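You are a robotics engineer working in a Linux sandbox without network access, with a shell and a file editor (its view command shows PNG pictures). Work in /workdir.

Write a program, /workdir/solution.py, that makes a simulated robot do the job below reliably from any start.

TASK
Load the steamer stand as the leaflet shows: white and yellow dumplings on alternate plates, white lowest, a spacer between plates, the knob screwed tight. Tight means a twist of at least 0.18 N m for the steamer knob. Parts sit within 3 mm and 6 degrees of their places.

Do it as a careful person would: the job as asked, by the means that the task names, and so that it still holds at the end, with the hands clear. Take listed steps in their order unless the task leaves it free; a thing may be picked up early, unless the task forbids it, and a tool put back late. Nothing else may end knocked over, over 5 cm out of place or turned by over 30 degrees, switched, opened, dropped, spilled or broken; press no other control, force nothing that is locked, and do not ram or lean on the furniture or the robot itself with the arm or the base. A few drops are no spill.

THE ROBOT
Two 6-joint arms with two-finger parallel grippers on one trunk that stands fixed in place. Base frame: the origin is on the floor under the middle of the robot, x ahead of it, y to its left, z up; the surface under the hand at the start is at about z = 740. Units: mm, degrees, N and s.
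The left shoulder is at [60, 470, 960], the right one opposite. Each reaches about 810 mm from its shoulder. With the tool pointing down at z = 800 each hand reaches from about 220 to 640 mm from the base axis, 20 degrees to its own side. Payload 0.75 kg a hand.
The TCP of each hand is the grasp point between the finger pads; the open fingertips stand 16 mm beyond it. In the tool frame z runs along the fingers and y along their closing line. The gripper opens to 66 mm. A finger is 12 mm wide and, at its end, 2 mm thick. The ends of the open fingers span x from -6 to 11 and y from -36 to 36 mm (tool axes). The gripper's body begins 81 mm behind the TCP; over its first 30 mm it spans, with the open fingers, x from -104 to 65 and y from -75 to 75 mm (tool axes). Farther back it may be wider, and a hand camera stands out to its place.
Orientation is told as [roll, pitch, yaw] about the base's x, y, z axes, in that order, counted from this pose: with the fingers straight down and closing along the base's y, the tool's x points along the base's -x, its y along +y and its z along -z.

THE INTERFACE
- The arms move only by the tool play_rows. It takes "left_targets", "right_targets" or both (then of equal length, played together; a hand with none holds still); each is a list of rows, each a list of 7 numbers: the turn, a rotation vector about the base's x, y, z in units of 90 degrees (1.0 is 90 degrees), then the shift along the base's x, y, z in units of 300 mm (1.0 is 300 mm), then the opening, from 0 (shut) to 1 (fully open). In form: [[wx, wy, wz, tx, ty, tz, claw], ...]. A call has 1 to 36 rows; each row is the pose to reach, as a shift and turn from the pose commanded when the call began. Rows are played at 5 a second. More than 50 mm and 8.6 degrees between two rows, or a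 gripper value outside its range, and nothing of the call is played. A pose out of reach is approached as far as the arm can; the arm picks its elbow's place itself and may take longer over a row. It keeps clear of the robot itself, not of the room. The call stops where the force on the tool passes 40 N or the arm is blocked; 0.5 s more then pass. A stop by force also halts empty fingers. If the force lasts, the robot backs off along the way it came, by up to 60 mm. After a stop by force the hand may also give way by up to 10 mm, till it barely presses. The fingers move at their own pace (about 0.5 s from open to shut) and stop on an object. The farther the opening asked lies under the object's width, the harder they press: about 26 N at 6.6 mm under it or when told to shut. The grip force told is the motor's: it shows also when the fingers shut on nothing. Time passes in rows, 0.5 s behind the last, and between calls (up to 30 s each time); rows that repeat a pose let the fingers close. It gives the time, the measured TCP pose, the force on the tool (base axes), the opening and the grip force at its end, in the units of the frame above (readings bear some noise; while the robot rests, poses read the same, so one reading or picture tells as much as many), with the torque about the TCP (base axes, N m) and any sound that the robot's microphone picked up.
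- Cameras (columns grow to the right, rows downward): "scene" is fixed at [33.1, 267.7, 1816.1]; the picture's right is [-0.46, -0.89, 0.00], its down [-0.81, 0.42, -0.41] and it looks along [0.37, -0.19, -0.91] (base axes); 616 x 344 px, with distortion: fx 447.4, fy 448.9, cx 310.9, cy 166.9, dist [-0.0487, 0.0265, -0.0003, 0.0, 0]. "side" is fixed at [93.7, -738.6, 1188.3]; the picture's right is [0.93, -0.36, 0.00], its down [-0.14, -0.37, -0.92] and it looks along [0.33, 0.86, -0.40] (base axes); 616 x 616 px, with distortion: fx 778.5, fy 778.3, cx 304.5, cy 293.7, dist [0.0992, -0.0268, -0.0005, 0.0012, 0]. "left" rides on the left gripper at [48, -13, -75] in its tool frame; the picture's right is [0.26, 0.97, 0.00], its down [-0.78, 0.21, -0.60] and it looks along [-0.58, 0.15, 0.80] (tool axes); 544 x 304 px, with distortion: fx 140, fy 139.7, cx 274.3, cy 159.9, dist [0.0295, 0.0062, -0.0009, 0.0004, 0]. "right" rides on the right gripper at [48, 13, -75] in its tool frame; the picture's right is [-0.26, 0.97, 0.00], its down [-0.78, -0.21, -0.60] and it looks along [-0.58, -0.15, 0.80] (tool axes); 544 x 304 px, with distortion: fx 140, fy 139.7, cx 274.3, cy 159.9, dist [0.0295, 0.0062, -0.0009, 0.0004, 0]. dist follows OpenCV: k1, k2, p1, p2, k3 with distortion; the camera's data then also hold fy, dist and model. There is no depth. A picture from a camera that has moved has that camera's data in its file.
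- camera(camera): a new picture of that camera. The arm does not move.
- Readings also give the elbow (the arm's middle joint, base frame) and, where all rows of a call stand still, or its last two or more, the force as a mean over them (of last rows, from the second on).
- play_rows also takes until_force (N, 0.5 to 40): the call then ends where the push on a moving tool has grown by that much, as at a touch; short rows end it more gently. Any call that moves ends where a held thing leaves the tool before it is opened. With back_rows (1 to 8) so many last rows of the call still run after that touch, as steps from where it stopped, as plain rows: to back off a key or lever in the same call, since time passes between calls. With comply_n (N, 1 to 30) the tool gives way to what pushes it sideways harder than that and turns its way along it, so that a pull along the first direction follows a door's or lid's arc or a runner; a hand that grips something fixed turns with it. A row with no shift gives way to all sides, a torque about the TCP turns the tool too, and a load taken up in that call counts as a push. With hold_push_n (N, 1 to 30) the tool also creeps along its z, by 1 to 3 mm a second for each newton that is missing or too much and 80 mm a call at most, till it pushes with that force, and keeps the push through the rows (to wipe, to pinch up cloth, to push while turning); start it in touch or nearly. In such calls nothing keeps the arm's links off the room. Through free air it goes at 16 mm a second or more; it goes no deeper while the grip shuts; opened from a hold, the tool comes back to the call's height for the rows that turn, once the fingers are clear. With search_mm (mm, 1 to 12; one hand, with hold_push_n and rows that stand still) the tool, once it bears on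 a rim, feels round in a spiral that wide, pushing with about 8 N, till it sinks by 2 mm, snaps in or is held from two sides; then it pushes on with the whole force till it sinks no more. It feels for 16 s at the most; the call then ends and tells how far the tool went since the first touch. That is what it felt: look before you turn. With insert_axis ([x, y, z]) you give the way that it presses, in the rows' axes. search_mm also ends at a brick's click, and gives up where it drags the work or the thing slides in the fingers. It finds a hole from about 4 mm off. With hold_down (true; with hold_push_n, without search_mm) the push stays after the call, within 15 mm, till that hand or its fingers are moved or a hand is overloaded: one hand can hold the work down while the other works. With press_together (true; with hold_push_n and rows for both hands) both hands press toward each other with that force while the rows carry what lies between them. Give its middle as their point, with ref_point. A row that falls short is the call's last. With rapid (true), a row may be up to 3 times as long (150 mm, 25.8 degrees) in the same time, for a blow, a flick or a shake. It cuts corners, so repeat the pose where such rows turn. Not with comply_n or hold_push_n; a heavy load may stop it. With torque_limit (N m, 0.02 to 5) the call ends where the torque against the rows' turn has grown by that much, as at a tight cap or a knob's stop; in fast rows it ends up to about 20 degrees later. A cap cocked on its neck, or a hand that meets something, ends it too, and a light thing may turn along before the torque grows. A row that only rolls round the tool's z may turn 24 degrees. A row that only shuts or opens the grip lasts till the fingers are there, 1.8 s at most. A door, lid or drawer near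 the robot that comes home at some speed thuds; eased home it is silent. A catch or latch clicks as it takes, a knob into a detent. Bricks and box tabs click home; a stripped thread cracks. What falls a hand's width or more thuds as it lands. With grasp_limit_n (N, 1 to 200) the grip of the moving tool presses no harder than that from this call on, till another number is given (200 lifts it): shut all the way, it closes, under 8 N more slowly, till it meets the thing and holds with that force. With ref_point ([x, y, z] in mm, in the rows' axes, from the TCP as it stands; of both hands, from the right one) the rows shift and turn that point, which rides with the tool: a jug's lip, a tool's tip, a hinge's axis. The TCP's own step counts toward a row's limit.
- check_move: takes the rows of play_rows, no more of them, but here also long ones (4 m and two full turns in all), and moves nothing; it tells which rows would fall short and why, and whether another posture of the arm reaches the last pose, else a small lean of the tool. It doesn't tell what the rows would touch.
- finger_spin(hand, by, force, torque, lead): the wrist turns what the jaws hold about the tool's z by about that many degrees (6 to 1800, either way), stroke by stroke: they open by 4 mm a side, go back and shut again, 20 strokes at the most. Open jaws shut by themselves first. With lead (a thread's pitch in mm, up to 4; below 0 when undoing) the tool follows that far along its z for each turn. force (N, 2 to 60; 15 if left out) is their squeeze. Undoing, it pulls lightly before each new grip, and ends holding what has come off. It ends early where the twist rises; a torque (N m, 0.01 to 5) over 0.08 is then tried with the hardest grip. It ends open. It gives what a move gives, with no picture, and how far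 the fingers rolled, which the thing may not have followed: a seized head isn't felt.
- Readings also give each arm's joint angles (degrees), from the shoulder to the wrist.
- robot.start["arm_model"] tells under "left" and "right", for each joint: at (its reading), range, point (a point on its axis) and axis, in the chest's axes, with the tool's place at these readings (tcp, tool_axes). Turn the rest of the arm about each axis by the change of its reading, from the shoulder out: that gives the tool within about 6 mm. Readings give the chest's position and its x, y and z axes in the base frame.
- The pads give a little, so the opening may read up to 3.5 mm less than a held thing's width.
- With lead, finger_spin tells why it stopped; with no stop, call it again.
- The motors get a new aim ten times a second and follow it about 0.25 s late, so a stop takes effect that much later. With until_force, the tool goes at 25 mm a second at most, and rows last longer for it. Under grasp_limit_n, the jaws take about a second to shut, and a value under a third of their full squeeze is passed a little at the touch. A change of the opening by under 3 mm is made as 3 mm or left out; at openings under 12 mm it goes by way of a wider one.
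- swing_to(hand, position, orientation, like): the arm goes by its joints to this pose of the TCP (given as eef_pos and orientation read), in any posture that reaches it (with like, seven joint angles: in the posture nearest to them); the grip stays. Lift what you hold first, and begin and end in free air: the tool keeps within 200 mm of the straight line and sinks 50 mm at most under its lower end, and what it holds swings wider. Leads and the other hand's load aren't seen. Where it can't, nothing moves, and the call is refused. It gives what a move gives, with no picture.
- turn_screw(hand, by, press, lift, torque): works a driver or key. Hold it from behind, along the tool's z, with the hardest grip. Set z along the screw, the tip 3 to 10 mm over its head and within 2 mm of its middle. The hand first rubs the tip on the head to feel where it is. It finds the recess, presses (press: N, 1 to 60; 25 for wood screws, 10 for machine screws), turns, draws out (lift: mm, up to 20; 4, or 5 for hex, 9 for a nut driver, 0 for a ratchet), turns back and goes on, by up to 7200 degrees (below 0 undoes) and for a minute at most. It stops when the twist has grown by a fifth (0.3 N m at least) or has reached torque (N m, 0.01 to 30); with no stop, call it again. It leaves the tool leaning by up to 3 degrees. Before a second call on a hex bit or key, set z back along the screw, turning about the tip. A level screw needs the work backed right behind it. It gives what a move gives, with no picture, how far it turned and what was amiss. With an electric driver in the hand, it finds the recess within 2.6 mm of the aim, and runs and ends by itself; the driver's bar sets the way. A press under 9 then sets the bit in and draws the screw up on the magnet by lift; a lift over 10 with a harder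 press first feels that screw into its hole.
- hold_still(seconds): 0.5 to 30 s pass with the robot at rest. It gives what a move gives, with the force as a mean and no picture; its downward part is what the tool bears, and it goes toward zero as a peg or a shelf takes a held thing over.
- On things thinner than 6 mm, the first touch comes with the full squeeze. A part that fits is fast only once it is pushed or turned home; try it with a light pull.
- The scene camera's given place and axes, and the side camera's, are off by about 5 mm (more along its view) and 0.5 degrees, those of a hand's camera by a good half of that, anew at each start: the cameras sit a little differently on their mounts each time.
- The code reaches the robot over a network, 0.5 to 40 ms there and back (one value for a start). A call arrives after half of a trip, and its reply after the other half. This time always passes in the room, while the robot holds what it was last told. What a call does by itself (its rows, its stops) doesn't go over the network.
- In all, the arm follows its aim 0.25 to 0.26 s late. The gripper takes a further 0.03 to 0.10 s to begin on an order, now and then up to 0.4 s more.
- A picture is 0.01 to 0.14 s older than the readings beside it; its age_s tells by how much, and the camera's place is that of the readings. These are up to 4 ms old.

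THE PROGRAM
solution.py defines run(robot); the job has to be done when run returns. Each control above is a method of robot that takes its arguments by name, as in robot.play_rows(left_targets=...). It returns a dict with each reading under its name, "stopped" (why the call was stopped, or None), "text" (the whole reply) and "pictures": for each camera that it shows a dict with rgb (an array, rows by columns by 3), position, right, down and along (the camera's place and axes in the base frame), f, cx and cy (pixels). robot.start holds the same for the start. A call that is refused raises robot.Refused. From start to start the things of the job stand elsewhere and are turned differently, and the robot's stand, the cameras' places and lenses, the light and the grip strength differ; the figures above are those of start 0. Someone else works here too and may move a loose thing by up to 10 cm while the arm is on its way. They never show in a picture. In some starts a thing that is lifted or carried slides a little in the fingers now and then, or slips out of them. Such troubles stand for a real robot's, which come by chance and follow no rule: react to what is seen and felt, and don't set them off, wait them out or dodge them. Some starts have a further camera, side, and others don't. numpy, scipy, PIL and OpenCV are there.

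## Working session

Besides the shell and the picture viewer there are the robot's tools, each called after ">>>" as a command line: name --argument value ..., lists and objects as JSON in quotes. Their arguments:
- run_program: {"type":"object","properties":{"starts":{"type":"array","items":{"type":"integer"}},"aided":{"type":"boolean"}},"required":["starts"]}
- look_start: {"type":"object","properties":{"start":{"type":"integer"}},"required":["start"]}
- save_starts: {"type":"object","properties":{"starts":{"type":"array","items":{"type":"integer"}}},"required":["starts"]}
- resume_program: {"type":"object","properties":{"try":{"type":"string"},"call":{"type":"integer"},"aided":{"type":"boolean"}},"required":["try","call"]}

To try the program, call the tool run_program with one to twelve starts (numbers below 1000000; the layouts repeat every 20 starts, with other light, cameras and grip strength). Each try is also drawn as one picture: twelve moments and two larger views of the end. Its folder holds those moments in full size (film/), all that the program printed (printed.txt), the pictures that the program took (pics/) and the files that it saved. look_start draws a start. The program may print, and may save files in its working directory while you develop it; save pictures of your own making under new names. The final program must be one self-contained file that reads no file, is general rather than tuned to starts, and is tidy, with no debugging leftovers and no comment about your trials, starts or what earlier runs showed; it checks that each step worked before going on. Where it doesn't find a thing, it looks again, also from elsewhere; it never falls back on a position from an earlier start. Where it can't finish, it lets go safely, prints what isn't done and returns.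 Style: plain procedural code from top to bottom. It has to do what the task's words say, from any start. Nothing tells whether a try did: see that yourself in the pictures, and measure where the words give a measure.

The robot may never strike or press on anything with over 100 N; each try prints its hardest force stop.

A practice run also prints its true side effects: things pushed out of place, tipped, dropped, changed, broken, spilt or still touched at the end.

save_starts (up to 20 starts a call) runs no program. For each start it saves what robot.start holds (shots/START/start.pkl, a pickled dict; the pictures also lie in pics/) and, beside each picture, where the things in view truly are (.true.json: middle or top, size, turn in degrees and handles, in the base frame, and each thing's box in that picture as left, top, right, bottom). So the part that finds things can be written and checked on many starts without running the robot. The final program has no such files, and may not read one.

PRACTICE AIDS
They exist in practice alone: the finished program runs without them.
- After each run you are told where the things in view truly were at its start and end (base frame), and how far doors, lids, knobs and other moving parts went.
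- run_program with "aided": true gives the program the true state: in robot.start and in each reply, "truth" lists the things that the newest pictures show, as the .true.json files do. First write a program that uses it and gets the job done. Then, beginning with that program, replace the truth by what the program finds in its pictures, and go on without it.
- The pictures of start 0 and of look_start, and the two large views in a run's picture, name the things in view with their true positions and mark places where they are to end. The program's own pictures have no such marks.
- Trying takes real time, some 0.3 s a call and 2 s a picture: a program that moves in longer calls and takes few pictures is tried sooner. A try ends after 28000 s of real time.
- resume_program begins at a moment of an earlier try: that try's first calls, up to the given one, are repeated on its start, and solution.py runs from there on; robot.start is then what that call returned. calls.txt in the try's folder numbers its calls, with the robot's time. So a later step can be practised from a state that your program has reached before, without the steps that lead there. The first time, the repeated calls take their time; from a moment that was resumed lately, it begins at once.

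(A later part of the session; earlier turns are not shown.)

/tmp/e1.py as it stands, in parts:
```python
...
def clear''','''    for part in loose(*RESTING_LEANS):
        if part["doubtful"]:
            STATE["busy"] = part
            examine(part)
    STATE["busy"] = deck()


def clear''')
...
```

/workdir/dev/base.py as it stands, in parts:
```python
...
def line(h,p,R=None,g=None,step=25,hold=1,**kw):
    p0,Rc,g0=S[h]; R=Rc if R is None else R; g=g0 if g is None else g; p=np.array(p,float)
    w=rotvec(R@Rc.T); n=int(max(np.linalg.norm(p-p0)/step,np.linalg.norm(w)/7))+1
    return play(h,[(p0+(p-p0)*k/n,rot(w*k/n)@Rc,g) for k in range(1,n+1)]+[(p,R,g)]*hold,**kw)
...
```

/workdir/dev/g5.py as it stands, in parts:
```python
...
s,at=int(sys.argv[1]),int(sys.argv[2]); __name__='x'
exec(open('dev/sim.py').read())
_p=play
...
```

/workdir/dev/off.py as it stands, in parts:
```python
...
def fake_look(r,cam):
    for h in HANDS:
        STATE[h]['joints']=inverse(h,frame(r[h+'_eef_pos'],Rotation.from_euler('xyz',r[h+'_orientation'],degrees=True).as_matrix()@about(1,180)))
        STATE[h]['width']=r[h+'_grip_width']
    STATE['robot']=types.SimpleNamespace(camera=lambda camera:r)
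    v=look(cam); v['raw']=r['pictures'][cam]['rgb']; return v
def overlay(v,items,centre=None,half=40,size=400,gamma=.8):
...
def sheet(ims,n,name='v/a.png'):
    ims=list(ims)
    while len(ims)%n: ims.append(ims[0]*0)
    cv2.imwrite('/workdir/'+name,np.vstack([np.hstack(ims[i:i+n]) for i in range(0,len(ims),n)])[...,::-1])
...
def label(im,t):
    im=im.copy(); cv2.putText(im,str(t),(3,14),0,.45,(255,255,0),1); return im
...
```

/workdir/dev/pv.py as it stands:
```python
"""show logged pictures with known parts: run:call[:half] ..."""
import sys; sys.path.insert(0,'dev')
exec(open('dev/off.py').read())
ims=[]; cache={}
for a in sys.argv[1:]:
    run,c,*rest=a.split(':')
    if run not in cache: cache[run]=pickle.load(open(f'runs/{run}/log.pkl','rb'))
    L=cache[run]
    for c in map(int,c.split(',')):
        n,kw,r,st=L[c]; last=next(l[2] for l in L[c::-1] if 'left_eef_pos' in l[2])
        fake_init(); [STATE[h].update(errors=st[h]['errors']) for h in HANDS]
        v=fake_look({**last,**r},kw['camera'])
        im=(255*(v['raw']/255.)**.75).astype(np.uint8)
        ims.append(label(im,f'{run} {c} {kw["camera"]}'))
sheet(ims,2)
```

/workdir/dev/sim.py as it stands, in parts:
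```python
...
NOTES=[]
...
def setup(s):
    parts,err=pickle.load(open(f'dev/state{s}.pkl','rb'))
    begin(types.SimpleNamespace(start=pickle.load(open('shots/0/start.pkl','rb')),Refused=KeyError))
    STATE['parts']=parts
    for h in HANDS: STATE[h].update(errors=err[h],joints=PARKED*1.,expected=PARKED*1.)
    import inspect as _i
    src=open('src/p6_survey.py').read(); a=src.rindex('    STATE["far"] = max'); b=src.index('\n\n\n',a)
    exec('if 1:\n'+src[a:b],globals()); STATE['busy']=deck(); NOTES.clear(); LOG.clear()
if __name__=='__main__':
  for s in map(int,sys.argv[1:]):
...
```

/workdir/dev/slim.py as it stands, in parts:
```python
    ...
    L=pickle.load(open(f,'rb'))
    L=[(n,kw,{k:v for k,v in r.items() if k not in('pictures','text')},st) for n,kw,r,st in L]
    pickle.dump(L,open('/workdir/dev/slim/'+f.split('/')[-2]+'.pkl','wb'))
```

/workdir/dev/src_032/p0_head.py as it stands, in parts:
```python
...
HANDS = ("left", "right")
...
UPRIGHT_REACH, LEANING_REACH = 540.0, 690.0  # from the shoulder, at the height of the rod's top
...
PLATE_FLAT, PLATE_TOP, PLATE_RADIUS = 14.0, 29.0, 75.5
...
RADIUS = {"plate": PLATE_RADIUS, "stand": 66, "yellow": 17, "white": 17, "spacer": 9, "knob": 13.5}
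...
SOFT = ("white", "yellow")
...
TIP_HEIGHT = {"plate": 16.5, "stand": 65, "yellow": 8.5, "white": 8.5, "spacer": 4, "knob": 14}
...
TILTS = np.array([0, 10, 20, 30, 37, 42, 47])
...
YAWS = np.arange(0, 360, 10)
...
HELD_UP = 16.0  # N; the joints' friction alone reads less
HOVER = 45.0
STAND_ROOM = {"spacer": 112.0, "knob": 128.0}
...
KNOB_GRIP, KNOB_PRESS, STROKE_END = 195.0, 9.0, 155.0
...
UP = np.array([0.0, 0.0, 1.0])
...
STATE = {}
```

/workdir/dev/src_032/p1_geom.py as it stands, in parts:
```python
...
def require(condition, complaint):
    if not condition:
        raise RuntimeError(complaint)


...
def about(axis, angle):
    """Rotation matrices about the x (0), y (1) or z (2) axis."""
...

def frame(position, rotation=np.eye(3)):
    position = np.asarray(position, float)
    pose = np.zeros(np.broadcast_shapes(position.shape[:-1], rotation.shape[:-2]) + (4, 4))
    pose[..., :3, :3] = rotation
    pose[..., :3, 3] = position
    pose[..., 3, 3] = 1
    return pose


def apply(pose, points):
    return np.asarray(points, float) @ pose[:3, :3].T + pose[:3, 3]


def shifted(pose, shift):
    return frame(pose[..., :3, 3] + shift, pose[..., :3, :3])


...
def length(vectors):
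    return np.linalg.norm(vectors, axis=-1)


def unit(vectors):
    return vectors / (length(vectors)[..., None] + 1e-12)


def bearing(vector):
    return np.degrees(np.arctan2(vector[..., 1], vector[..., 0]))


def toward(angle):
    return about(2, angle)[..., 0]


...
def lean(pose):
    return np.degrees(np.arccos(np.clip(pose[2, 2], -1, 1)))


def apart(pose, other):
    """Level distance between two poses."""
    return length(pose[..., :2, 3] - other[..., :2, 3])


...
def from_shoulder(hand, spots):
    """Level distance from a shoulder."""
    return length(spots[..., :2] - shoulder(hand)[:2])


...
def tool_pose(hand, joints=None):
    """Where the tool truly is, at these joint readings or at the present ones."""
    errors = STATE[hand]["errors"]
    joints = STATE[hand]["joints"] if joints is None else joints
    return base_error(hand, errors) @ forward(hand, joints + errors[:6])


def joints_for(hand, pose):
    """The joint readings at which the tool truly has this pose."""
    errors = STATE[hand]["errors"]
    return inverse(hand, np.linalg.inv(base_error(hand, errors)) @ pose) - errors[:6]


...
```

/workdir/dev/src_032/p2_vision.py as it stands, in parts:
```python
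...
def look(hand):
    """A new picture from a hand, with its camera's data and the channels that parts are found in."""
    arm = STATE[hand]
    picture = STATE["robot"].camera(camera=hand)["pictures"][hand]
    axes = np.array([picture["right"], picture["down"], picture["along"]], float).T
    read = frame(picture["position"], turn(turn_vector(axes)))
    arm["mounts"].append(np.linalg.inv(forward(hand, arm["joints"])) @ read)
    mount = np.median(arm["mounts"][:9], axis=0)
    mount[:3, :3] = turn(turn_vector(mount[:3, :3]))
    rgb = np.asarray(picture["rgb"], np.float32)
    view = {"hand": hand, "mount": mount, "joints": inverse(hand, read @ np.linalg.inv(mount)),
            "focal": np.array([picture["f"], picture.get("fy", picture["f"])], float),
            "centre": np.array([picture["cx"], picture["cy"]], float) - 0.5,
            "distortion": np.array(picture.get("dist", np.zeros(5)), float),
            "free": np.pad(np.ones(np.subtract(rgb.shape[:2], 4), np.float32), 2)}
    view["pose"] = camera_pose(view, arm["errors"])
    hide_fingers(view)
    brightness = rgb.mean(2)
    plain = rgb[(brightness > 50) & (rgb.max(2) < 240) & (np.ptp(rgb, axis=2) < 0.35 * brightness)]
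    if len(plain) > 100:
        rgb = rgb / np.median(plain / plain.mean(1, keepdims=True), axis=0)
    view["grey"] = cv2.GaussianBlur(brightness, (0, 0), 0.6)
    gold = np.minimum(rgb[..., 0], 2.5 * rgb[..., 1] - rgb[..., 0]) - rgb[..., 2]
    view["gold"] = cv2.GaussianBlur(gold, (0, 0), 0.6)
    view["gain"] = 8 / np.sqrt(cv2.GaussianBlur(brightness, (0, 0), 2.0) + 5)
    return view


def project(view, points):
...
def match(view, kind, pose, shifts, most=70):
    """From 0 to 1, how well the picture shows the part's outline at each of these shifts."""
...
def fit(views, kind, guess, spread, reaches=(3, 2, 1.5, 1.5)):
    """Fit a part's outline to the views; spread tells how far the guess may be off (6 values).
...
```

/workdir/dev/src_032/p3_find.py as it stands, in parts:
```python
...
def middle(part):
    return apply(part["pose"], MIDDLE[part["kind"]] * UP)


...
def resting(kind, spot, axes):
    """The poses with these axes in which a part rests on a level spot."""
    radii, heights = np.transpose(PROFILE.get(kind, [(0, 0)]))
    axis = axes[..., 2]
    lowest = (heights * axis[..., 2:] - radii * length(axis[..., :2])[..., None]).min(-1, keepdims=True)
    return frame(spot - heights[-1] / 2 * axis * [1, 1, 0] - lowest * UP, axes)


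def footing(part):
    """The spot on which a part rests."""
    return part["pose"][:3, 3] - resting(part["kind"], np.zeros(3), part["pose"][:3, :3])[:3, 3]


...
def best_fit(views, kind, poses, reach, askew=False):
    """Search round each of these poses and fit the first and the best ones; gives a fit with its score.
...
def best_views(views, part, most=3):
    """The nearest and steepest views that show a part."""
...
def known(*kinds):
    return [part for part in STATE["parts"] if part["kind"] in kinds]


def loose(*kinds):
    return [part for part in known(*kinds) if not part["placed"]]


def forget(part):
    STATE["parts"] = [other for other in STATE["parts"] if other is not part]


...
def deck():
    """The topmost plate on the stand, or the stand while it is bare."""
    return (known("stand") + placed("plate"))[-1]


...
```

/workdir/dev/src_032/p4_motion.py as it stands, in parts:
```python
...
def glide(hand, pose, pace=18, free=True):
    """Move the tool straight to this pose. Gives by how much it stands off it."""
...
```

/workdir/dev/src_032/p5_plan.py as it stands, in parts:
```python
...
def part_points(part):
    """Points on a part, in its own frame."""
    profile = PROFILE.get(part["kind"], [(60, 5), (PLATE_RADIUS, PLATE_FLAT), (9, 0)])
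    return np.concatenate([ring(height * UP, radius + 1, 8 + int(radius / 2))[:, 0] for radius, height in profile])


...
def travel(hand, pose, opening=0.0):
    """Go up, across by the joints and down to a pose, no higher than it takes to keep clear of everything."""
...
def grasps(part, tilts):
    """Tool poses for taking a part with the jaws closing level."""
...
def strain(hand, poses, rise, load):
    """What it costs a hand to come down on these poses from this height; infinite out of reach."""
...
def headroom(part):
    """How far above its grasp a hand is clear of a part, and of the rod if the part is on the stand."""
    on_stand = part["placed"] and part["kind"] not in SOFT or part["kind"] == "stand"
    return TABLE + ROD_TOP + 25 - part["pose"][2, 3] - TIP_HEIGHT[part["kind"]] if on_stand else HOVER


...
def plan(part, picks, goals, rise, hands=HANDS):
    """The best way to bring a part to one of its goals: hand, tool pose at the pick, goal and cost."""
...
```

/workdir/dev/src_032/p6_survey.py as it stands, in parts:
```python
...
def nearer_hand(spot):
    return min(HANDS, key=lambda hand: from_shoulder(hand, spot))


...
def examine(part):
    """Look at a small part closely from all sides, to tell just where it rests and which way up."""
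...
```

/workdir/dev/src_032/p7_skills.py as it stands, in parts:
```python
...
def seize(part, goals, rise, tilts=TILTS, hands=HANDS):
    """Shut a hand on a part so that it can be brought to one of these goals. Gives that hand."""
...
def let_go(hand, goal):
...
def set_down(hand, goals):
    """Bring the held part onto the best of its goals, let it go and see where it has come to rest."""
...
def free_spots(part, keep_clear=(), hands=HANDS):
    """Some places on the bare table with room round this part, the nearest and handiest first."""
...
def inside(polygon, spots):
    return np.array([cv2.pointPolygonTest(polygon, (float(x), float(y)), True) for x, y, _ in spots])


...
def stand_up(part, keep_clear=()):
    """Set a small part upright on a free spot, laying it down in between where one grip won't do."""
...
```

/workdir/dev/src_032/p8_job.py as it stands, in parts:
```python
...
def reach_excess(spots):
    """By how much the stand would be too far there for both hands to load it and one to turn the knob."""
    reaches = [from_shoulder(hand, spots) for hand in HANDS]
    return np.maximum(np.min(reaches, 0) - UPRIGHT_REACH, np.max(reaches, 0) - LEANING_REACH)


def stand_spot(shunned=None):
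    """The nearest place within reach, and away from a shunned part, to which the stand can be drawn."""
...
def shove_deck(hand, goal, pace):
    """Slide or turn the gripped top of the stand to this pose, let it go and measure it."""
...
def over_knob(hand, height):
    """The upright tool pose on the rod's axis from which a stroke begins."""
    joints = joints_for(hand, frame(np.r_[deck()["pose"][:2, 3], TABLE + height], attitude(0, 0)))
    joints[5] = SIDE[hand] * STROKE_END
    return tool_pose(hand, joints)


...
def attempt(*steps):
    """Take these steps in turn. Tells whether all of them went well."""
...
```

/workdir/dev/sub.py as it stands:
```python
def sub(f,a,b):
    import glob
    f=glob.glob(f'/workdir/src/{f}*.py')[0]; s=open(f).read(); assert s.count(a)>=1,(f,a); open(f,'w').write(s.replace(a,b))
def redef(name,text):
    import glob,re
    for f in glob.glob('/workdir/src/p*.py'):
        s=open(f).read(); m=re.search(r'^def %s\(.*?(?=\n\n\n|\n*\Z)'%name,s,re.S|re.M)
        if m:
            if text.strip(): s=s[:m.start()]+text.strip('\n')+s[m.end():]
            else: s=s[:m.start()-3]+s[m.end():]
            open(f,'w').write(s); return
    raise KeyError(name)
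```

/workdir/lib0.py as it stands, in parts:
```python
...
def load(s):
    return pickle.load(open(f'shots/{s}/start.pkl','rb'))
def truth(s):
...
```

```bash
cd /workdir && ls shots shots/17 shots/17/pics 2>&1 | head -40; cat > dev/m3.py <<'EOF'
exec(open('dev/sim.py').read().split("if __name__")[0])
ims=[]
for s in (17,16,0,8,6,11,9,19):
    setup(s); p=pickle.load(open(f'shots/{s}/start.pkl','rb'))['pictures']['scene']
    v={'pose':frame(p['position'],np.array([p['right'],p['down'],p['along']]).T),'focal':np.array([p['f'],p['fy']]),'centre':np.array([p['cx'],p['cy']])-.5,'distortion':np.array(p['dist'])}
    X,Y=np.meshgrid(np.arange(850,100,-2.),np.arange(500,-500,-2.),indexing='ij')
    px=project(v,np.stack([X,Y,0*X+740],-1)).astype(np.float32)
    im=cv2.remap(np.asarray(p['rgb'],np.uint8),px[...,0],px[...,1],cv2.INTER_CUBIC); im=(255*(im/255.)**.7).astype(np.uint8)
    to=lambda q:np.int32(np.c_[(500-q[:,1])/2,(850-q[:,0])/2])
    cv2.polylines(im,[to(STATE['table'][:,0]),to(STATE['tray'])],True,(255,0,0),1)
    for x in range(150,400,50): cv2.putText(im,str(x),(0,(850-x)//2+4),0,.35,(255,255,0),1); cv2.line(im,(25,(850-x)//2),(60,(850-x)//2),(255,255,0),1)
    cv2.circle(im,tuple(map(int,to(stand_spot()[None])[0])),33,(0,255,255),1)
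    ims.append(label(im,'%d front %d'%(s,STATE['table'][:,0,0].min())))
sheet(ims,3)
EOF
python dev/m3.py
```

```text
shots:
0
1
10
11
12
13
14
15
16
17
18
19
2
3
4
5
6
7
8
9

shots/17:
pics
start.pkl

shots/17/pics:
000_left.json
000_left.png
000_left.true.json
000_right.json
000_right.png
000_right.true.json
000_scene.json
000_scene.png
000_scene.true.json
000_side.json
000_side.png
000_side.true.json
```

View /workdir/v/a.png

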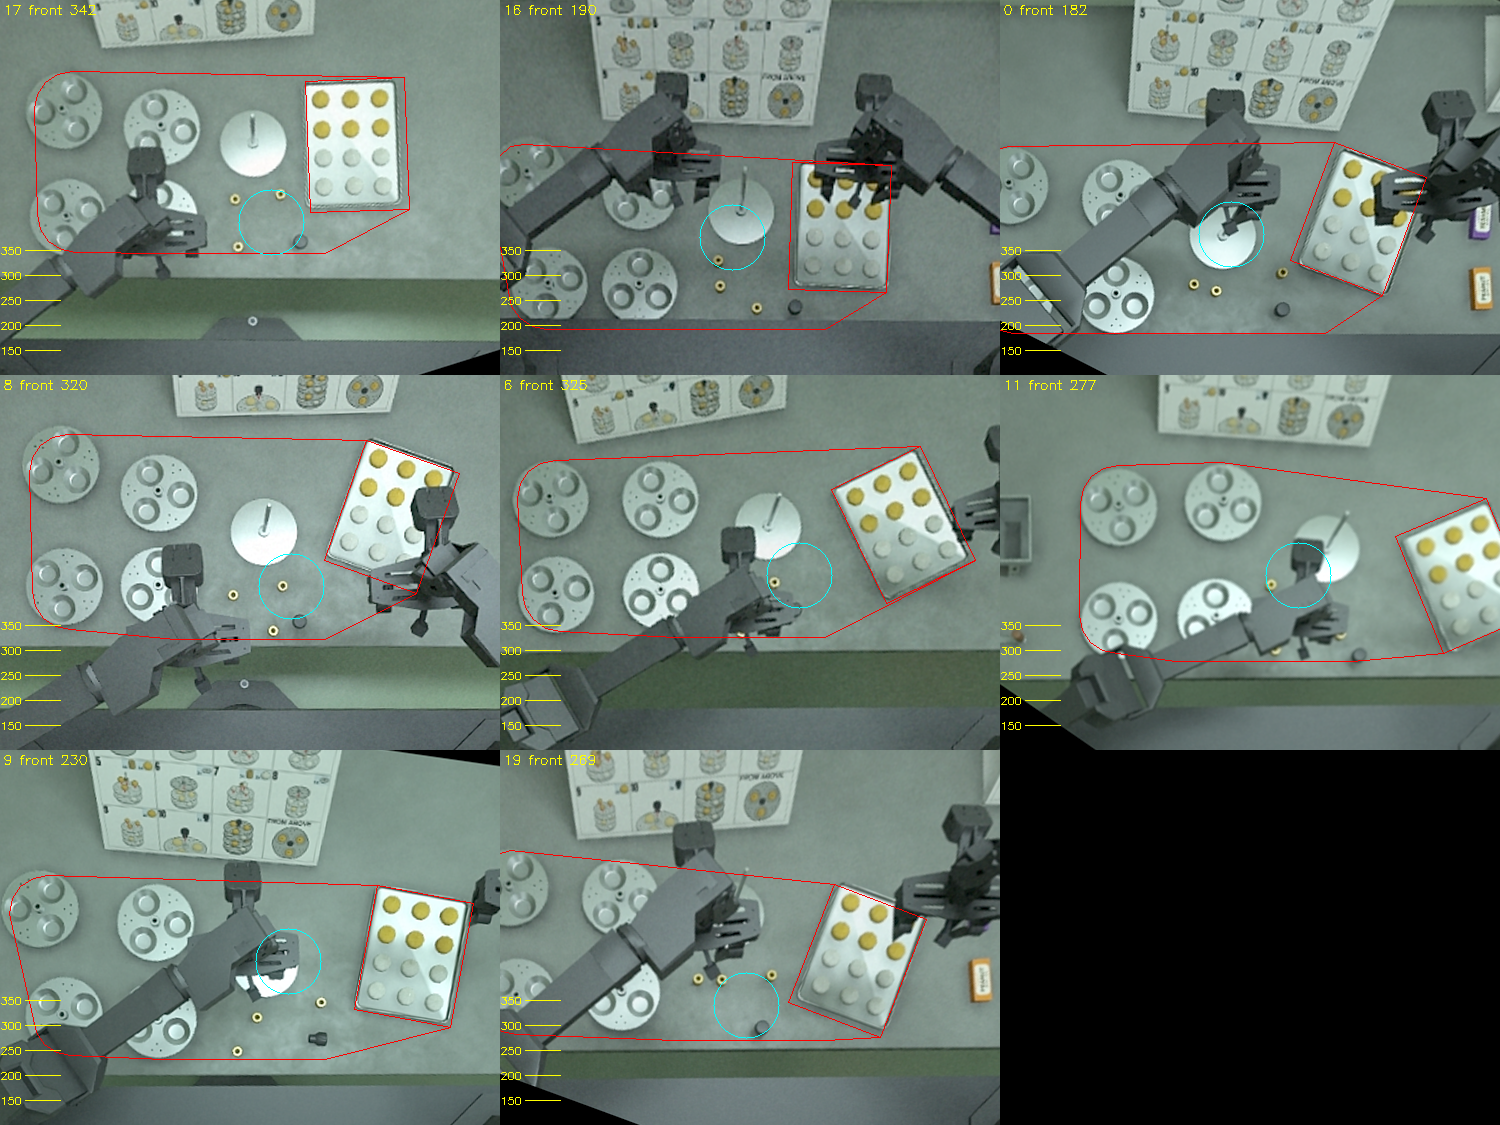

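```bash
cd /workdir && cat runs/02[2-7]*/trace.txt runs/032*/printed.txt runs/033*/trace.txt 2>/dev/null | grep '^Mishap' | sed 's/white \|yellow //' | cut -c1-80 | sort | uniq -c | sort -rn; grep -l 'stand has been moved\|stand is not' runs/*/trace.txt | tr '\n' ' '; echo; python - <<'EOF'
import glob,re,numpy as np
for f in sorted(glob.glob('/workdir/runs/0[23]*/trace.txt')):
    t=open(f).read()
    m=re.findall(r'screwed [^\[]*\[([^\]]*)\]',t); s=re.findall(r'stand shift \[[^\]]*\] \[([^\]]*)\]',t)
    if m and s:
        p=np.array(m[-1].split(),float); g=np.array(s[-1].split(),float)
        R=lambda p:min(np.hypot(p[0]-60,p[1]-y) for y in(470,-470))
        print(f.split('/')[-2][:12],'%d/%d'%(R(g),R(p)),end='; ')
EOF
```

```text
     24 Mishap: the spacer slipped out of the fingers.
     15 Mishap: the dumpling slipped out of the fingers.
     14 Mishap: the dumpling is not where it should be.
     14 Mishap: a knob is not in sight.
     13 Mishap: no hand gets at the spacer.
     11 Mishap: the hand is held up on its way down.
     10 Mishap: a spacer is not in sight.
      8 Mishap: the table has no free spot.
      8 Mishap: the knob slipped out of the fingers.
      8 Mishap: no hand gets at the stand.
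      7 Mishap: the plate slipped out of the fingers.
      6 Mishap: the plate is not where it should be.
      6 Mishap: the knob is not where it seemed to be.
      5 Mishap: the spacer is not where it should be.
      5 Mishap: the knob is not where it should be.
      4 Mishap: the hand does not get where it should.
      4 Mishap: stopped in row 3 (right hand): the force on the tool passed its limit at
      4 Mishap: no hand gets at the plate.
      3 Mishap: the stand is not where it should be.
      2 Mishap: the spacer could not be set upright.
      2 Mishap: the plate does not stay turned as it should.
      2 Mishap: the dumpling is not where it seemed to be.
      2 Mishap: no hand gets at the dumpling.
      1 Mishap: the stand is not in sight.
      1 Mishap: the spacer does not reach its seat.
      1 Mishap: the plate sits too badly in the fingers.
      1 Mishap: the plate jams on the rod.
      1 Mishap: the plate does not reach its seat.
      1 Mishap: the dumpling does not stay in the middle of its well.
      1 Mishap: stopped in row 2 (right hand): the force on the tool passed its limit at
      1 Mishap: a plate is not in sight.
runs/017_start20/trace.txt runs/017_start21/trace.txt runs/017_start23/trace.txt runs/017_start24/trace.txt runs/018_start20/trace.txt runs/018_start24/trace.txt runs/026_start54/trace.txt runs/027_start66/trace.txt runs/033_start97/trace.txt 
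021_start29 561/538; 024_start40 522/538; 024_start41 605/529; 024_start48 639/528; 024_start51 552/533; 026_start43 539/553; 026_start44 536/535; 026_start49 537/537; 026_start52 536/529; 026_start53 536/530; 026_start54 538/533; 026_start55 539/537; 026_start56 536/534; 026_start57 549/544; 027_start59 539/537; 027_start60 538/532; 027_start61 538/523; 027_start62 537/532; 027_start64 536/536; 027_start65 539/542; 027_start66 538/500; 027_start67 537/532; 027_start70 536/530; 027_start78 540/541; 033_start117 548/549; 
```

```bash
cd /workdir && for r in 026_start54 027_start66 018_start20 018_start24; do echo "-- $r"; grep -m1 -B4 -A3 'stand has been moved\|stand is not' runs/$r/trace.txt | cut -c1-130; done; python dev/pv.py 033_start77:772,776,780,784 2>&1 | tail -n 1; python - <<'EOF'
import pickle
L=pickle.load(open('/workdir/dev/slim/033_start77.pkl','rb'))
print([(i,L[i][1]['camera'][0]) for i in range(754,820) if L[i][0]=='camera'])
EOF
```

```text
-- 026_start54
  locate 54 right stand [427.48 -44.05 739.58] [-0.12  0.13] yaw 0.0 score 0.56 share 0.73 
  width 7.6
  locate 63 right stand [419.31 -70.32 739.58] [-3.3   3.86] yaw 0.0 score 0.65 share 0.77 
  locate 66 left stand [412.   -78.33 739.61] [-7.31 -8.02] yaw 0.0 score 0.03 share 0.04 
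Mishap: the stand is not where it should be.
  locate 81 right stand [427.74 -75.63 739.61] [ 8.43 -5.32] yaw 0.0 score 0.03 share 0.07 
  locate 81 right knob [293.99 -42.24 739.84] [ 0.03 -0.46] yaw -0.0 score 0.87 share 0.92 
  locate 81 right white [ 410.53 -218.78  743.51] [0.01 0.86] yaw -0.0 score 0.78 share 0.68 
-- 027_start66
  find white (499,-268,755)0.68L9 (499,-267,756)0.65L4 (457,-92,749)0.64
  examine 203 white 4 [457.78 -84.87 747.39] 752.6999999999999 [454.86 -88.59 764.09] lean 94 head 119 best 0.76 up 0.74 score 0.2
Mishap: the white dumpling is not where it seemed to be.
  locate 219 right plate [ 435.61 -124.19  749.5 ] [ 6.76 -9.09] yaw -48.9 score 0.49 share 0.36 
Mishap: the stand is not in sight.
  locate 235 right plate [ 435.87 -123.34  749.18] [ 7.02 -8.23] yaw -49.1 score 0.49 share 0.20 
  locate 235 right spacer [399.41  30.74 739.19] [-0.18  0.13] yaw 0.0 score 0.86 share 0.73 
  locate 235 right spacer [447.15  59.38 739.88] [ 0.8  -1.64] yaw 30.0 score 0.82 share 0.64 
-- 018_start20
  watch 74 0.65
  in [ 0.77 -0.81  0.26]
  in [ 1.35 -0.24 -0.03]
  watch 77 0.56
Mishap: the stand has been moved.
  gauge 81 [-1.35 -0.11 -0.68] [-8.65 -0.11  8.  ] share 0.30 0.90 width 17.1
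  set down [0.63 0.32 0.72]
  locate 89 left plate [456.73 251.14 740.07] [0.63 0.37] yaw 30.2 score 0.84 share 0.89
-- 018_start24
  in [1.69 0.61 1.32]
  in [ 1.04 -0.9   8.02]
  gauge 98 [-0.84 -0.06 -1.33] [-0.49 -3.66  0.78] share 0.96 0.96 width 17.3
  watch 103 0.55
Mishap: the stand has been moved.
  gauge 107 [-0.2  -0.1   0.21] [-0.28 -0.15 -0.08] share 0.84 0.84 width 17.3
  set down [-0.44  0.04  0.26]
  locate 113 left plate [365.44 112.56 740.09] [-0.21  0.43] yaw -40.3 score 0.83 share 0.87
[(756, 'l'), (760, 'r'), (764, 'r'), (768, 'r'), (772, 'r'), (776, 'r'), (780, 'r'), (784, 'r'), (788, 'l'), (792, 'r'), (796, 'r'), (800, 'r'), (804, 'r'), (808, 'r'), (812, 'r'), (816, 'r')]
```

View /workdir/v/a.png

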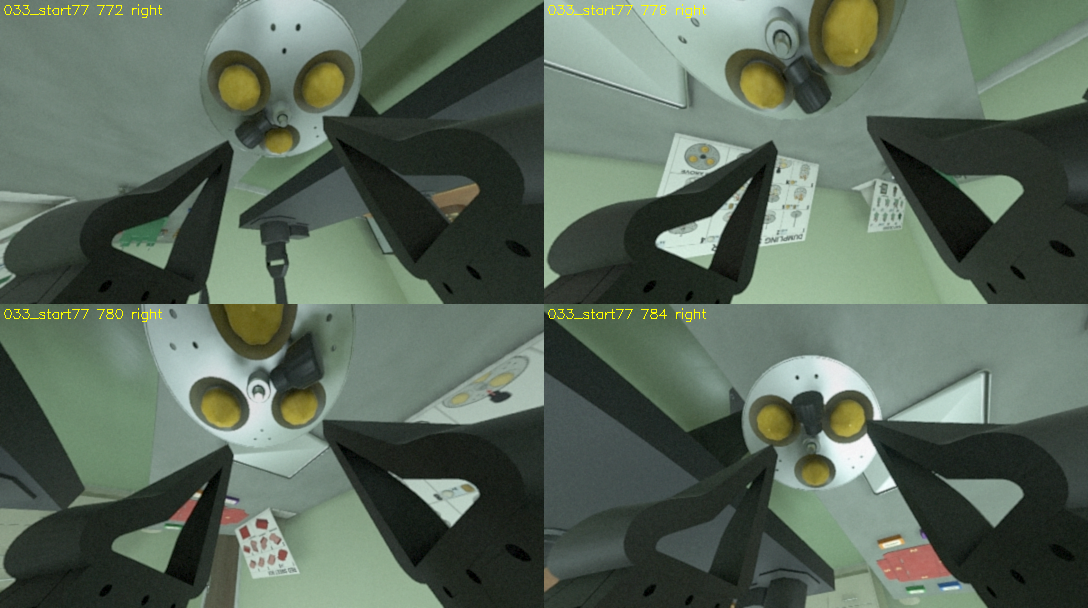

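```bash
cd /workdir && cat > dev/m4.py <<'EOF'
exec(open('dev/off.py').read())
import os
if not os.path.exists('dev/knobtop.pkl'):
    L=pickle.load(open('runs/033_start77/log.pkl','rb')); keep={}
    for i in range(754,850):
        if L[i][0]=='camera': keep[i]=(L[i][1]['camera'],{**{k:v for k,v in next(l[2] for l in L[i::-1] if 'left_eef_pos' in l[2]).items() if k!='pictures'},**L[i][2]},L[i][3]['full'])
    pickle.dump(keep,open('dev/knobtop.pkl','wb'))
K=pickle.load(open('dev/knobtop.pkl','rb'))
def V(i):
    cam,r,full=K[i]; STATE.clear(); STATE.update(pickle.loads(pickle.dumps(full))); return fake_look(r,cam)
if __name__=='__main__':
    views=[V(i) for i in (772,776,780,784)]; part=known('knob')[0]
    vs=best_views(views,part,4)
    f=best_fit(vs,'knob',[part['pose']],6,True); print(f['score'],f['share'],f['pose'][:3,3],lean(f['pose']),bearing(f['pose'][:3,2]))
    g=f
    for r in ((8,5,3,2),(4,3,2,1.5)):
        g=fit(vs,'knob',g['pose'],[5,5,5,15,15,15],r); print(g['share'],g['pose'][:3,3],lean(g['pose']),bearing(g['pose'][:3,2]),[match(v,'knob',g['pose'],np.zeros(3),200) for v in vs],footing(g))
    for v in vs:
        h=best_fit([v],'knob',[g['pose']],6,True); print(h['score'],h['share'],h['pose'][:3,3],lean(h['pose']))
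    sheet([overlay(v,[('knob',p['pose'])],half=50,size=300) for p in (f,g) for v in vs],4)
EOF
python dev/m4.py; ls -la dev/knobtop.pkl
```

```text
0.4485524 0.4419889502762431 [421.64 -28.89 897.41] 77.47509635047717 72.19061877943008
0.5138121546961326 [421.48 -28.09 893.72] 70.34982466229043 71.38011511086609 [np.float32(0.49717307), np.float32(0.49553907), np.float32(0.5908631), np.float32(0.29625997)] [426.59 -12.91 885.25]
0.5274725274725275 [421.47 -27.92 893.27] 69.04490826679883 71.25859472090455 [np.float32(0.49855992), np.float32(0.4878545), np.float32(0.5662137), np.float32(0.28346837)] [426.57 -12.88 884.87]
0.5533224 0.8021978021978022 [420.7  -27.81 893.59] 72.66168733075132
0.49990097 0.5638297872340425 [421.79 -27.95 893.66] 71.76628702744028
0.61451817 0.6853932584269663 [421.2  -28.85 894.05] 71.90284280457814
0.4867146 0.6404494382022472 [420.27 -26.63 895.35] 73.77156660268882
-rw-r--r-- 1 agent agent 12828163 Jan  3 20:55 dev/knobtop.pkl
```

View /workdir/v/a.png

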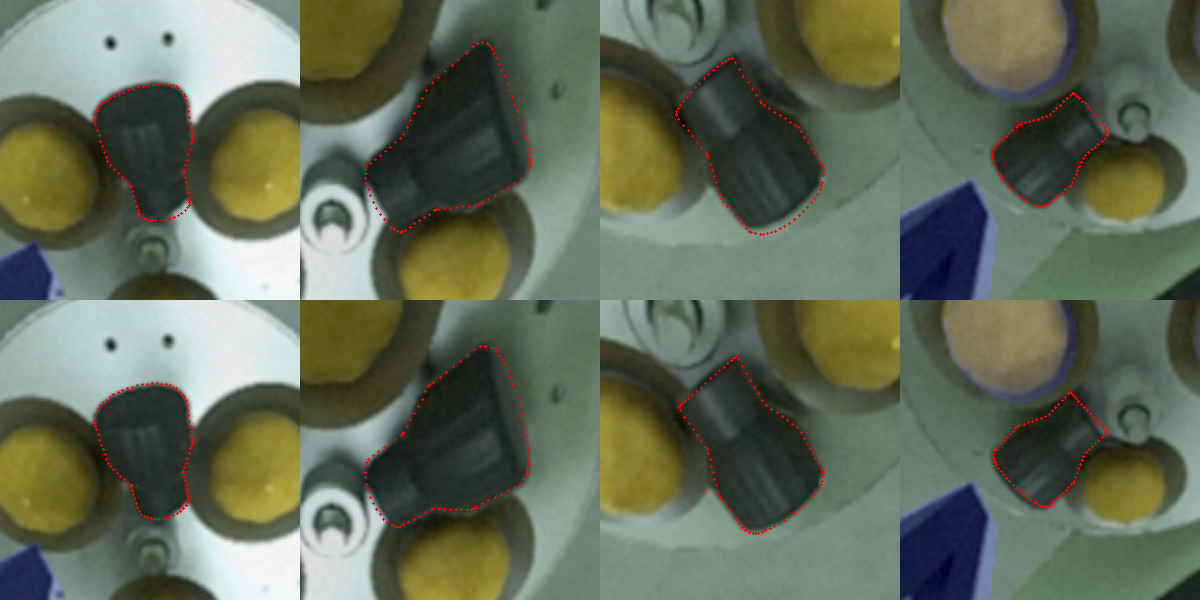

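```bash
cd /workdir && cat > /tmp/ed4.py <<'EOF'
import sys; sys.path.insert(0,'dev')
from sub import sub, redef
sub('p0','UPRIGHT_REACH, LEANING_REACH = 540.0, 690.0','UPRIGHT_REACH, LEANING_REACH = 535.0, 690.0')
sub('p0','TABLE = 740.0\n','TABLE = 740.0\nTABLE_MARGIN = 20.0  # how far the table goes on beyond the outermost parts, at the least\n')
sub('p0','"knob": (90, 180)','"knob": (78, 90, 180)')
sub('p0','ANY_TILTS = np.r_[-50:0:10, TILTS]\n','ANY_TILTS = np.r_[-50:0:10, TILTS]\nFAR_TILTS = np.arange(47, 67, 3)\n')
redef('descend','''
def descend(hand, pose, heights, tolerance=1.3, leeway=0.0):
    """Come down on a pose in stages, each of which corrects the one before. Heights may be off by the leeway."""
    for height in heights:
        aim = height
        for _ in range(4):
            offset = glide(hand, shifted(pose, aim * UP)) + aim * UP
            aim = np.clip(offset[2], height - leeway, height + leeway)
            miss = length((offset - aim * UP) * [1, 1, 0.6]) - 0.15 * (height - heights[-1])
            require(STATE[hand]["push"] < HELD_UP or miss < tolerance, "the hand is held up on its way down")
            if miss < tolerance:
                break
        require(miss < 4, "the hand does not get where it should")
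''')
sub('p7','    descend(hand, grasp, (22, 8, 0))\n','    descend(hand, grasp, (22, 8, 0), leeway=10 * (kind == "stand"))\n')
sub('p7','    arm.update(holds=part, grip=grip)\n','    arm.update(holds=part, grip=grip, source=(tool_pose(hand), part["pose"]))\n')
sub('p8','descend(hand, place, (15, 8), 0.7)','descend(hand, place, (15, 8), 0.7, 3)')
sub('p8','descend(hand, over_knob(hand, KNOB_GRIP), (8, 0), 0.8)','descend(hand, over_knob(hand, KNOB_GRIP), (8, 0), 0.8, 2.5)')
sub('p8','''    for places, radius in ((spots, PLATE_RADIUS + 8), ((spots + start) / 2, RADIUS["stand"])):
''','''    for share in (1, 0.75, 0.5):
        places, radius = start + share * (spots - start), PLATE_RADIUS + 8 if share == 1 else RADIUS["stand"]
''')
sub('p8','''    excess = [reach_excess(spots) / (20 if shunned else 1), RADIUS["stand"] - inside(STATE["table"], spots)]
''','''    excess = [reach_excess(spots) / (20 if shunned else 1),
              RADIUS["stand"] - TABLE_MARGIN - inside(STATE["table"], spots)]
''')
redef('slide_stand','''
def slide_stand(spot):
    """Slide the stand to a spot. From arm's length, where the hand has to lie flat, it comes only part of the way."""
    top = deck()
    shift, tilts = (spot - middle(top)) * [1, 1, 0], TILTS[-1:]
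    if from_shoulder(nearer_hand(middle(top)), middle(top)) > LEANING_REACH + 20:
        shift, tilts = 60 * unit(shift), FAR_TILTS
    goal = shifted(top["pose"], shift)
    print("stand shift", middle(top), spot)  # DEBUG
    shove_deck(seize(top, goal[None], headroom(top), tilts), goal, 8)
''')
redef('draw_stand_near','''
def draw_stand_near():
    """Clear the small parts out of the stand's way and slide it over the table until it is within reach."""
    for _ in range(4):
        spot, start = stand_spot(), middle(deck())
        way = [{"kind": "stand", "pose": frame(start + share * (spot - start))} for share in (1, 0.75, 0.5, 0.3)]
        for part in loose(*STAND_ROOM):
            gaps = [apart(part["pose"], stop["pose"]) for stop in way]
            if gaps[0] < STAND_ROOM[part["kind"]] or min(gaps) < RADIUS["stand"] + 28 or lean(part["pose"]) > 20:
                stand_up(part, way)
        if apart(frame(spot), deck()["pose"]) < 12:
            return
        slide_stand(spot)
''')
sub('p8','''        if part:
            axes = part["pose"][:3, :3] if lean(part["pose"]) > 20 else np.eye(3)
            for spot in free_spots(part):
                goals = resting(part["kind"], spot, about(2, YAWS) @ axes)
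                if plan(part, tool_pose(hand)[None], goals, HOVER, [hand])[0]:
                    set_down(hand, goals)
                    break
''','''        if part:
            put_aside(hand)
''')
sub('p7','''def move(part, spots, axes):''','''def put_aside(hand):
    """Set the held part on a free spot or, failing that, back where it was taken from."""
    part = STATE[hand]["holds"]
    axes = part["pose"][:3, :3] if lean(part["pose"]) > 20 else np.eye(3)
    for spot in free_spots(part) + free_spots(part, hands=[hand]):
        goals = resting(part["kind"], spot, about(2, YAWS) @ axes)
        if plan(part, tool_pose(hand)[None], goals, HOVER, [hand])[0]:
            set_down(hand, goals)
            return
    grasp, pose = STATE[hand]["source"]
    droop = pose[2, 3] - apply(grasp @ STATE[hand]["grip"], part_points(part))[:, 2].min()
    travel(hand, shifted(grasp, HOVER * UP))
    glide(hand, shifted(grasp, max(droop * (lean(pose) < 20), 2) * UP), 6, free=False)
    let_go(hand, pose)


def move(part, spots, axes):''')
sub('p7','''    require(len(spots), "the table has no free spot")
''','')
sub('p7','''    ways = []
    for spot in spots:''','''    require(spots, "the table has no free spot")
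    ways = []
    for spot in spots:''')
sub('p6','''        if found["score"] < 0.43:
            forget(part)''','''        if found["score"] < 0.43:
            found = best_fit(views, kind, [found["pose"]], 4, True)
        if np.mean([best_fit([view], kind, [found["pose"]], 2)["score"] for view in views]) < 0.45:
            forget(part)''')
EOF
python /tmp/ed4.py; cat dev/sim3.py; cat > dev/m5.py <<'EOF'
exec(open('dev/m4.py').read().split("if __name__")[0])
for grp in ((772,776,780,784),(804,808,812,816),[i for i in K if i<=847][-4:]):
    views=[V(i) for i in grp]; part=known('knob')[0]; it=iter(views); overlook=lambda *a:next(it)
    attempt(lambda:examine(part)); print(part['pose'][:3,3],lean(part['pose']),[best_fit([v],'knob',[part['pose']],2)['score'] for v in best_views(views,part,4)])
    for d in ([40,-40,0],[-30,-50,0],[-40,10,0]):
        g=dict(part,pose=shifted(part['pose'],d)); it=iter(views); attempt(lambda:examine(g))
L=pickle.load(open('dev/slim/033_start77.pkl','rb')); STATE.update(L[748][3]['full']); part=STATE['right']['holds']
for hs in (HANDS,['right']):
    print([(s[:2].round(),plan(part,tool_pose('right')[None],resting('knob',s,about(2,YAWS)),HOVER,['right'])[3]<99) for s in free_spots(part,hands=hs)])
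EOF
sed -i 's/STATE\[.robot.\]=types.SimpleNamespace(camera=lambda camera:r)/STATE["robot"]=types.SimpleNamespace(camera=lambda camera:r,Refused=KeyError)/' dev/off.py; python dev/m5.py 2>&1 | sed 's/np.float32//g; s/array//g; s/np.True_/T/g; s/np.False_/F/g' | cut -c1-260; nproc
```

```text
"""dry runs with jittered layouts and calibrations"""
import sys
A=sys.argv[1:]; sys.argv=sys.argv[:1]
exec(open('dev/sim.py').read())
search=examine=lambda *a:None
_yaws=plate_yaws
plate_yaws=lambda level:_yaws(level)+(0 if placed('plate') else OFF)
for seed in map(int,A):
    rng=np.random.default_rng(seed); s=seed%20; OFF=rng.uniform(-14,14)
    parts,err=pickle.load(open(f'dev/state{s}.pkl','rb'))
    err=pickle.load(open(f'dev/state{rng.integers(20)}.pkl','rb'))[1]
    d=np.r_[rng.normal(0,5,2),0]
    for p in parts: p['pose']=shifted(p['pose'],d)
    pickle.dump((parts,err),open(f'dev/state_{seed}.pkl','wb')); setup(f'_{seed}'); import os; os.remove(f'dev/state_{seed}.pkl')
    buf=io.StringIO(); t=time.time()
    with contextlib.redirect_stdout(buf):
        for k in range(3):
            ok=attempt(withdraw,tidy_up,load_steamer)
            if ok: break
    T=[l.split() for l in buf.getvalue().splitlines() if l.startswith('== take')]
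    print(seed,ok,k,len(T),'off%d'%OFF,'t%d'%(time.time()-t),NOTES[:2],[l for l in buf.getvalue().splitlines() if l.startswith('Mis')],flush=True)
  examine -1 knob 4 [426.72 -13.09 888.63] 889.3 [429.45  -3.92 903.2 ] lean 78 head 63 best 0.62 up 0.37 score 0.37
[419.19 -27.18 896.93] 76.48877647792072 [(0.5103985), (0.48682892), (0.5802147), (0.53577125)]
  examine -1 knob 4 [460.   -46.42 887.89] 889.3 [453.62 -33.61 903.44] lean 78 head 99 best 0.16 up 0.04 score -0.04
Mishap: the knob is not where it seemed to be.
  examine -1 knob 3 [392.24 -67.5  890.42] 889.3 [399.15 -60.34 902.64] lean 90 head 60 best 0.31 up 0.09 score 0.19
Mishap: the knob is not where it seemed to be.
  examine -1 knob 3 [381.8   -6.97 888.32] 878.6999999999999 [385.   -16.63 901.35] lean 77 head -97 best 0.27 up 0.11 score -0.02
Mishap: the knob is not where it seemed to be.
  examine -1 knob 4 [426.66 -12.89 885.02] 889.3 [430.92  -3.71 899.52] lean 85 head 61 best 0.68 up 0.38 score 0.30
[418.71 -26.44 897.37] 85.87866126231492 [(0.38325796), (0.45050317), (0.51211995), (0.53477114)]
  examine -1 knob 4 [463.31 -52.14 883.83] 889.3 [452.14 -43.99 896.18] lean 76 head 158 best 0.14 up 0.11 score 0.05
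Mishap: the knob is not where it seemed to be.
  examine -1 knob 3 [391.97 -66.2  885.41] 889.3 [402.24 -68.97 903.47] lean 78 head -24 best 0.30 up 0.22 score 0.09
Mishap: the knob is not where it seemed to be.
  examine -1 knob 3 [393.22   1.93 886.38] 878.6999999999999 [398.03   6.33 901.95] lean 72 head -2 best 0.13 up 0.10 score -0.03
Mishap: the knob is not where it seemed to be.
  examine -1 knob 4 [426.37 -12.51 888.9 ] 889.3 [429.68  -5.17 903.41] lean 78 head 81 best 0.59 up 0.33 score 0.26
[423.19 -28.61 897.31] 77.16049628572043 [(0.4368789), (0.50275975), (0.4466097), (0.4975874)]
  examine -1 knob 4 [463.06 -56.44 891.81] 889.3 [468.19 -54.83 903.5 ] lean 78 head 1 best 0.08 up 0.05 score -0.06
Mishap: the knob is not where it seemed to be.
  examine -1 knob 3 [392.54 -68.01 888.19] 889.3 [398.97 -59.78 902.74] lean 90 head 61 best 0.31 up 0.09 score 0.15
Mishap: the knob is not where it seemed to be.
  examine -1 knob 3 [384.53  -5.46 888.49] 878.6999999999999 [388.33 -18.71 900.52] lean 85 head -98 best 0.25 up 0.10 score 0.05
Mishap: the knob is not where it seemed to be.
[(([375., 111.]), False), (([405., 111.]), False), (([555.,   1.]), False), (([445., 111.]), False), (([375., 141.]), False), (([535.,  41.]), False), (([565., -49.]), False), (([505., 111.]), False)]
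[(([ 395., -179.]), T), (([ 395., -209.]), T), (([ 365., -159.]), T), (([555., -69.]), False), (([375., 111.]), False), (([555.,   1.]), False), (([445., 111.]), False), (([605., -49.]), False)]
2
```

```bash
cd /workdir && cat > /tmp/ed5.py <<'EOF'
import sys; sys.path.insert(0,'dev')
from sub import sub, redef
sub('p6','''        if found["score"] < 0.43:
            found = best_fit(views, kind, [found["pose"]], 4, True)
        if np.mean([best_fit([view], kind, [found["pose"]], 2)["score"] for view in views]) < 0.45:
            forget(part)''','''        # From close by, the views may disagree by some pixels though each of them shows the part well.
        if found["score"] < 0.43 and (kind in SOFT or scores.max() < 0.52):
            forget(part)''')
EOF
python /tmp/ed5.py; cat > dev/sim4.py <<'EOF'
"""dry runs of drawing the stand near after it has been moved"""
import sys
A=sys.argv[1:]; sys.argv=sys.argv[:1]
exec(open('dev/sim.py').read())
_seize=seize; Q=[]
def seize(part,*a,**k):
    h=_seize(part,*a,**k)
    if part['kind']=='stand': Q.append('%s e%d b%d'%(h[0],STATE[h]['joints'][2],STATE[h]['joints'][4]))
    return h
for seed in map(int,A):
    rng=np.random.default_rng(seed); s=seed%20; setup(s); Q.clear()
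    if seed>=20:
        for _ in range(999):
            p=shifted(deck()['pose'],rng.uniform(70,100)*toward(rng.uniform(-70,70) if seed<1000 else rng.uniform(0,360)))
            if inside(STATE['tray'],[p[:3,3]])[0]<-70 and all(apart(p,o['pose'])>70+RADIUS[o['kind']] for o in STATE['parts'] if o is not deck()): deck()['pose']=p; break
    buf=io.StringIO(); t=time.time(); p0=middle(deck())
    with contextlib.redirect_stdout(buf): ok=attempt(draw_stand_near)
    T=[l.split() for l in buf.getvalue().splitlines() if l.startswith('== take')]
    R=lambda p:min(from_shoulder(h,p) for h in HANDS)
    print(seed,'' if ok else 'FAIL','%d>%d'%(R(p0),R(middle(deck()))),' '.join(l[2][:2]+l[-1]*(l[2]=='stand') for l in T),*Q,*NOTES[:2],*[l for l in buf.getvalue().splitlines() if l.startswith('Mis')],flush=True)
EOF
(python dev/sim4.py $(seq 0 19) > /tmp/a.txt & python dev/sim4.py 37 57 77 97 117 35 55 75 95 26 46 66 33 53 28 48 39 59 27 31 > /tmp/b.txt; wait); cat /tmp/a.txt /tmp/b.txt
```

```text
0  522>535 st47 l e97 b47
1  604>536 kn st47 r e71 b41
2  651>535 kn sp st47 l e73 b27
3  581>533 st47 r e84 b43
4  567>532 st47 r e88 b44
5  643>533 kn st47 l e70 b38
6  649>534 kn sp st47 r e71 b34
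7  630>531 sp kn st47 l e80 b29
8  639>533 kn sp sp st47 r e74 b34
9  561>534 kn st47 r e86 b47
10  654>534 kn st47 l e71 b30
11  552>530 sp st47 r e92 b44
12  605>534 kn st47 l e78 b44
13  629>532 kn sp st47 r e72 b42
14  562>533 st47 r e87 b48
15  661>533 kn sp sp st47 l e72 b25
16  572>533 sp st47 l e84 b47
17  678>533 kn sp sp sp st47 r e65 b24 touch@48 spacer [ 390. -215.  761.] touch@49 spacer [ 390. -215.  760.]
18  607>533 sp sp st47 r e77 b43
19  623>534 kn sp sp sp st47 l e68 b50
37  743>534 kn sp sp sp st53 st47 l e46 b20 l e57 b23
57 FAIL 743>743 kn sp sp sp Mishap: no hand gets at the stand.
77 FAIL 757>757 kn sp sp sp Mishap: no hand gets at the stand.
97  738>537 kn sp sp sp st65 st47 r e55 b17 r e62 b23
117  731>535 kn sp sp sp st65 st47 r e58 b17 r e59 b32
35  727>533 kn sp sp st65 st47 l e59 b22 l e62 b21
55  717>534 kn sp sp st65 st47 r e63 b24 r e65 b36
75  702>531 kn sp sp st47 r e56 b28
95  731>534 kn sp sp st65 st47 l e56 b24 l e61 b23
26  719>532 kn sp st65 st47 r e61 b25 r e66 b35
46  721>533 kn sp st65 st47 r e61 b23 r e66 b34
66  742>534 kn sp st56 st47 l e50 b15 r e63 b27
33  701>533 kn sp st47 r e58 b26
53  698>533 kn sp st47 r e58 b28
28  670>534 kn sp sp st47 r e66 b31
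48  711>526 kn sp sp st65 st47 r e65 b24 r e69 b34
39  682>529 sp sp st47 l e65 b25
59  631>533 kn sp sp sp st47 l e67 b48
27  684>533 sp kn st47 r e63 b28
31  624>530 sp st47 r e80 b32
```

```bash
cd /workdir && cat > dev/m6.py <<'EOF'
import sys
exec(open('dev/sim.py').read().split("if __name__")[0])
setup(17)
for p in loose('spacer','knob'): forget(p)
for xy in ((657,13),(665,-15),(660,0),(640,-5),(650,-30),(640,10),(625,-20)):
    top=deck(); top['pose']=frame([*xy,740]); spot=stand_spot(); out=[]
    for d in (60,40,25):
      for tip in (65,110):
        TIP_HEIGHT['stand']=tip
        goal=shifted(top['pose'],d*unit((spot-middle(top))*[1,1,0]))
        h,g,_,c=plan(top,grasps(top,FAR_TILTS),goal[None],headroom(top))
        G=grasps(top,FAR_TILTS); n=sum((np.isfinite(strain(k,G,headroom(top),0)[0])&np.isfinite(strain(k,shifted(G,(goal-top['pose'])[:3,3]),headroom(top),0)[0])).sum() for k in HANDS)
        out.append('%d/%d n%d '%(d,tip,n)+('%s %s t%d'%(h[0],joints_for(h,g)[2:5].round().astype(int),180-lean(g)) if h else '-'))
    print(xy,int(min(from_shoulder(h,middle(top)) for h in HANDS)),' | '.join(out))
TIP_HEIGHT['stand']=65
setup(17)
with contextlib.redirect_stdout(io.StringIO()): draw_stand_near()
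print([(p['kind'],middle(p)[:2].round()) for p in loose('spacer','knob')],middle(deck()),STATE['tray'],NOTES)
EOF
python dev/m6.py
```

```text
(657, 13) 751 60/65 n0 - | 60/110 n9 l [ 49 -77  23] t65 | 40/65 n0 - | 40/110 n11 l [ 49 -77  23] t65 | 25/65 n0 - | 25/110 n12 l [ 49 -77  23] t65
(665, -15) 757 60/65 n0 - | 60/110 n2 r [ 46 -68  19] t65 | 40/65 n0 - | 40/110 n4 r [ 46 -68  19] t65 | 25/65 n0 - | 25/110 n6 r [ 46 -68  19] t65
(660, 0) 762 60/65 n0 - | 60/110 n2 l [ 46 -45  15] t61 | 40/65 n0 - | 40/110 n2 l [ 42 -32  20] t59 | 25/65 n0 - | 25/110 n3 l [ 42 -32  20] t59
(640, -5) 743 60/65 n0 - | 60/110 n24 r [ 53 -76  20] t65 | 40/65 n0 - | 40/110 n27 r [ 53 -76  20] t65 | 25/65 n0 - | 25/110 n28 r [ 53 -76  20] t65
(650, -30) 736 60/65 n5 r [ 56 -93  18] t65 | 60/110 n18 r [ 58 -83  18] t65 | 40/65 n6 r [ 56 -93  18] t65 | 40/110 n19 r [53 81 26] t65 | 25/65 n8 r [ 56 -93  18] t65 | 25/110 n21 r [53 81 26] t65
(640, 10) 740 60/65 n3 l [ 48 -31  20] t52 | 60/110 n24 l [ 55 -84  24] t65 | 40/65 n4 l [ 48 -31  20] t52 | 40/110 n26 l [ 55 -84  24] t65 | 25/65 n5 l [ 48 -31  20] t52 | 25/110 n30 l [ 55 -84  24] t65
(625, -20) 722 60/65 n17 r [ 61 -98  20] t65 | 60/110 n43 r [ 63 -89  20] t65 | 40/65 n19 r [ 61 -98  20] t65 | 40/110 n44 r [ 63 -89  20] t65 | 25/65 n20 r [ 61 -98  20] t65 | 25/110 n46 r [61 90 24] t65
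[('knob', array([355.,  81.])), ('spacer', array([ 385., -189.])), ('spacer', array([495., 101.])), ('spacer', array([ 395., -219.]))] [385.44 -47.63 746.46] [[ 424.03 -121.  ]
 [ 431.37 -318.69]
 [ 694.22 -308.92]
 [ 686.88 -111.23]] ['touch@48 spacer [ 390. -215.  761.]', 'touch@49 spacer [ 390. -215.  760.]']
```

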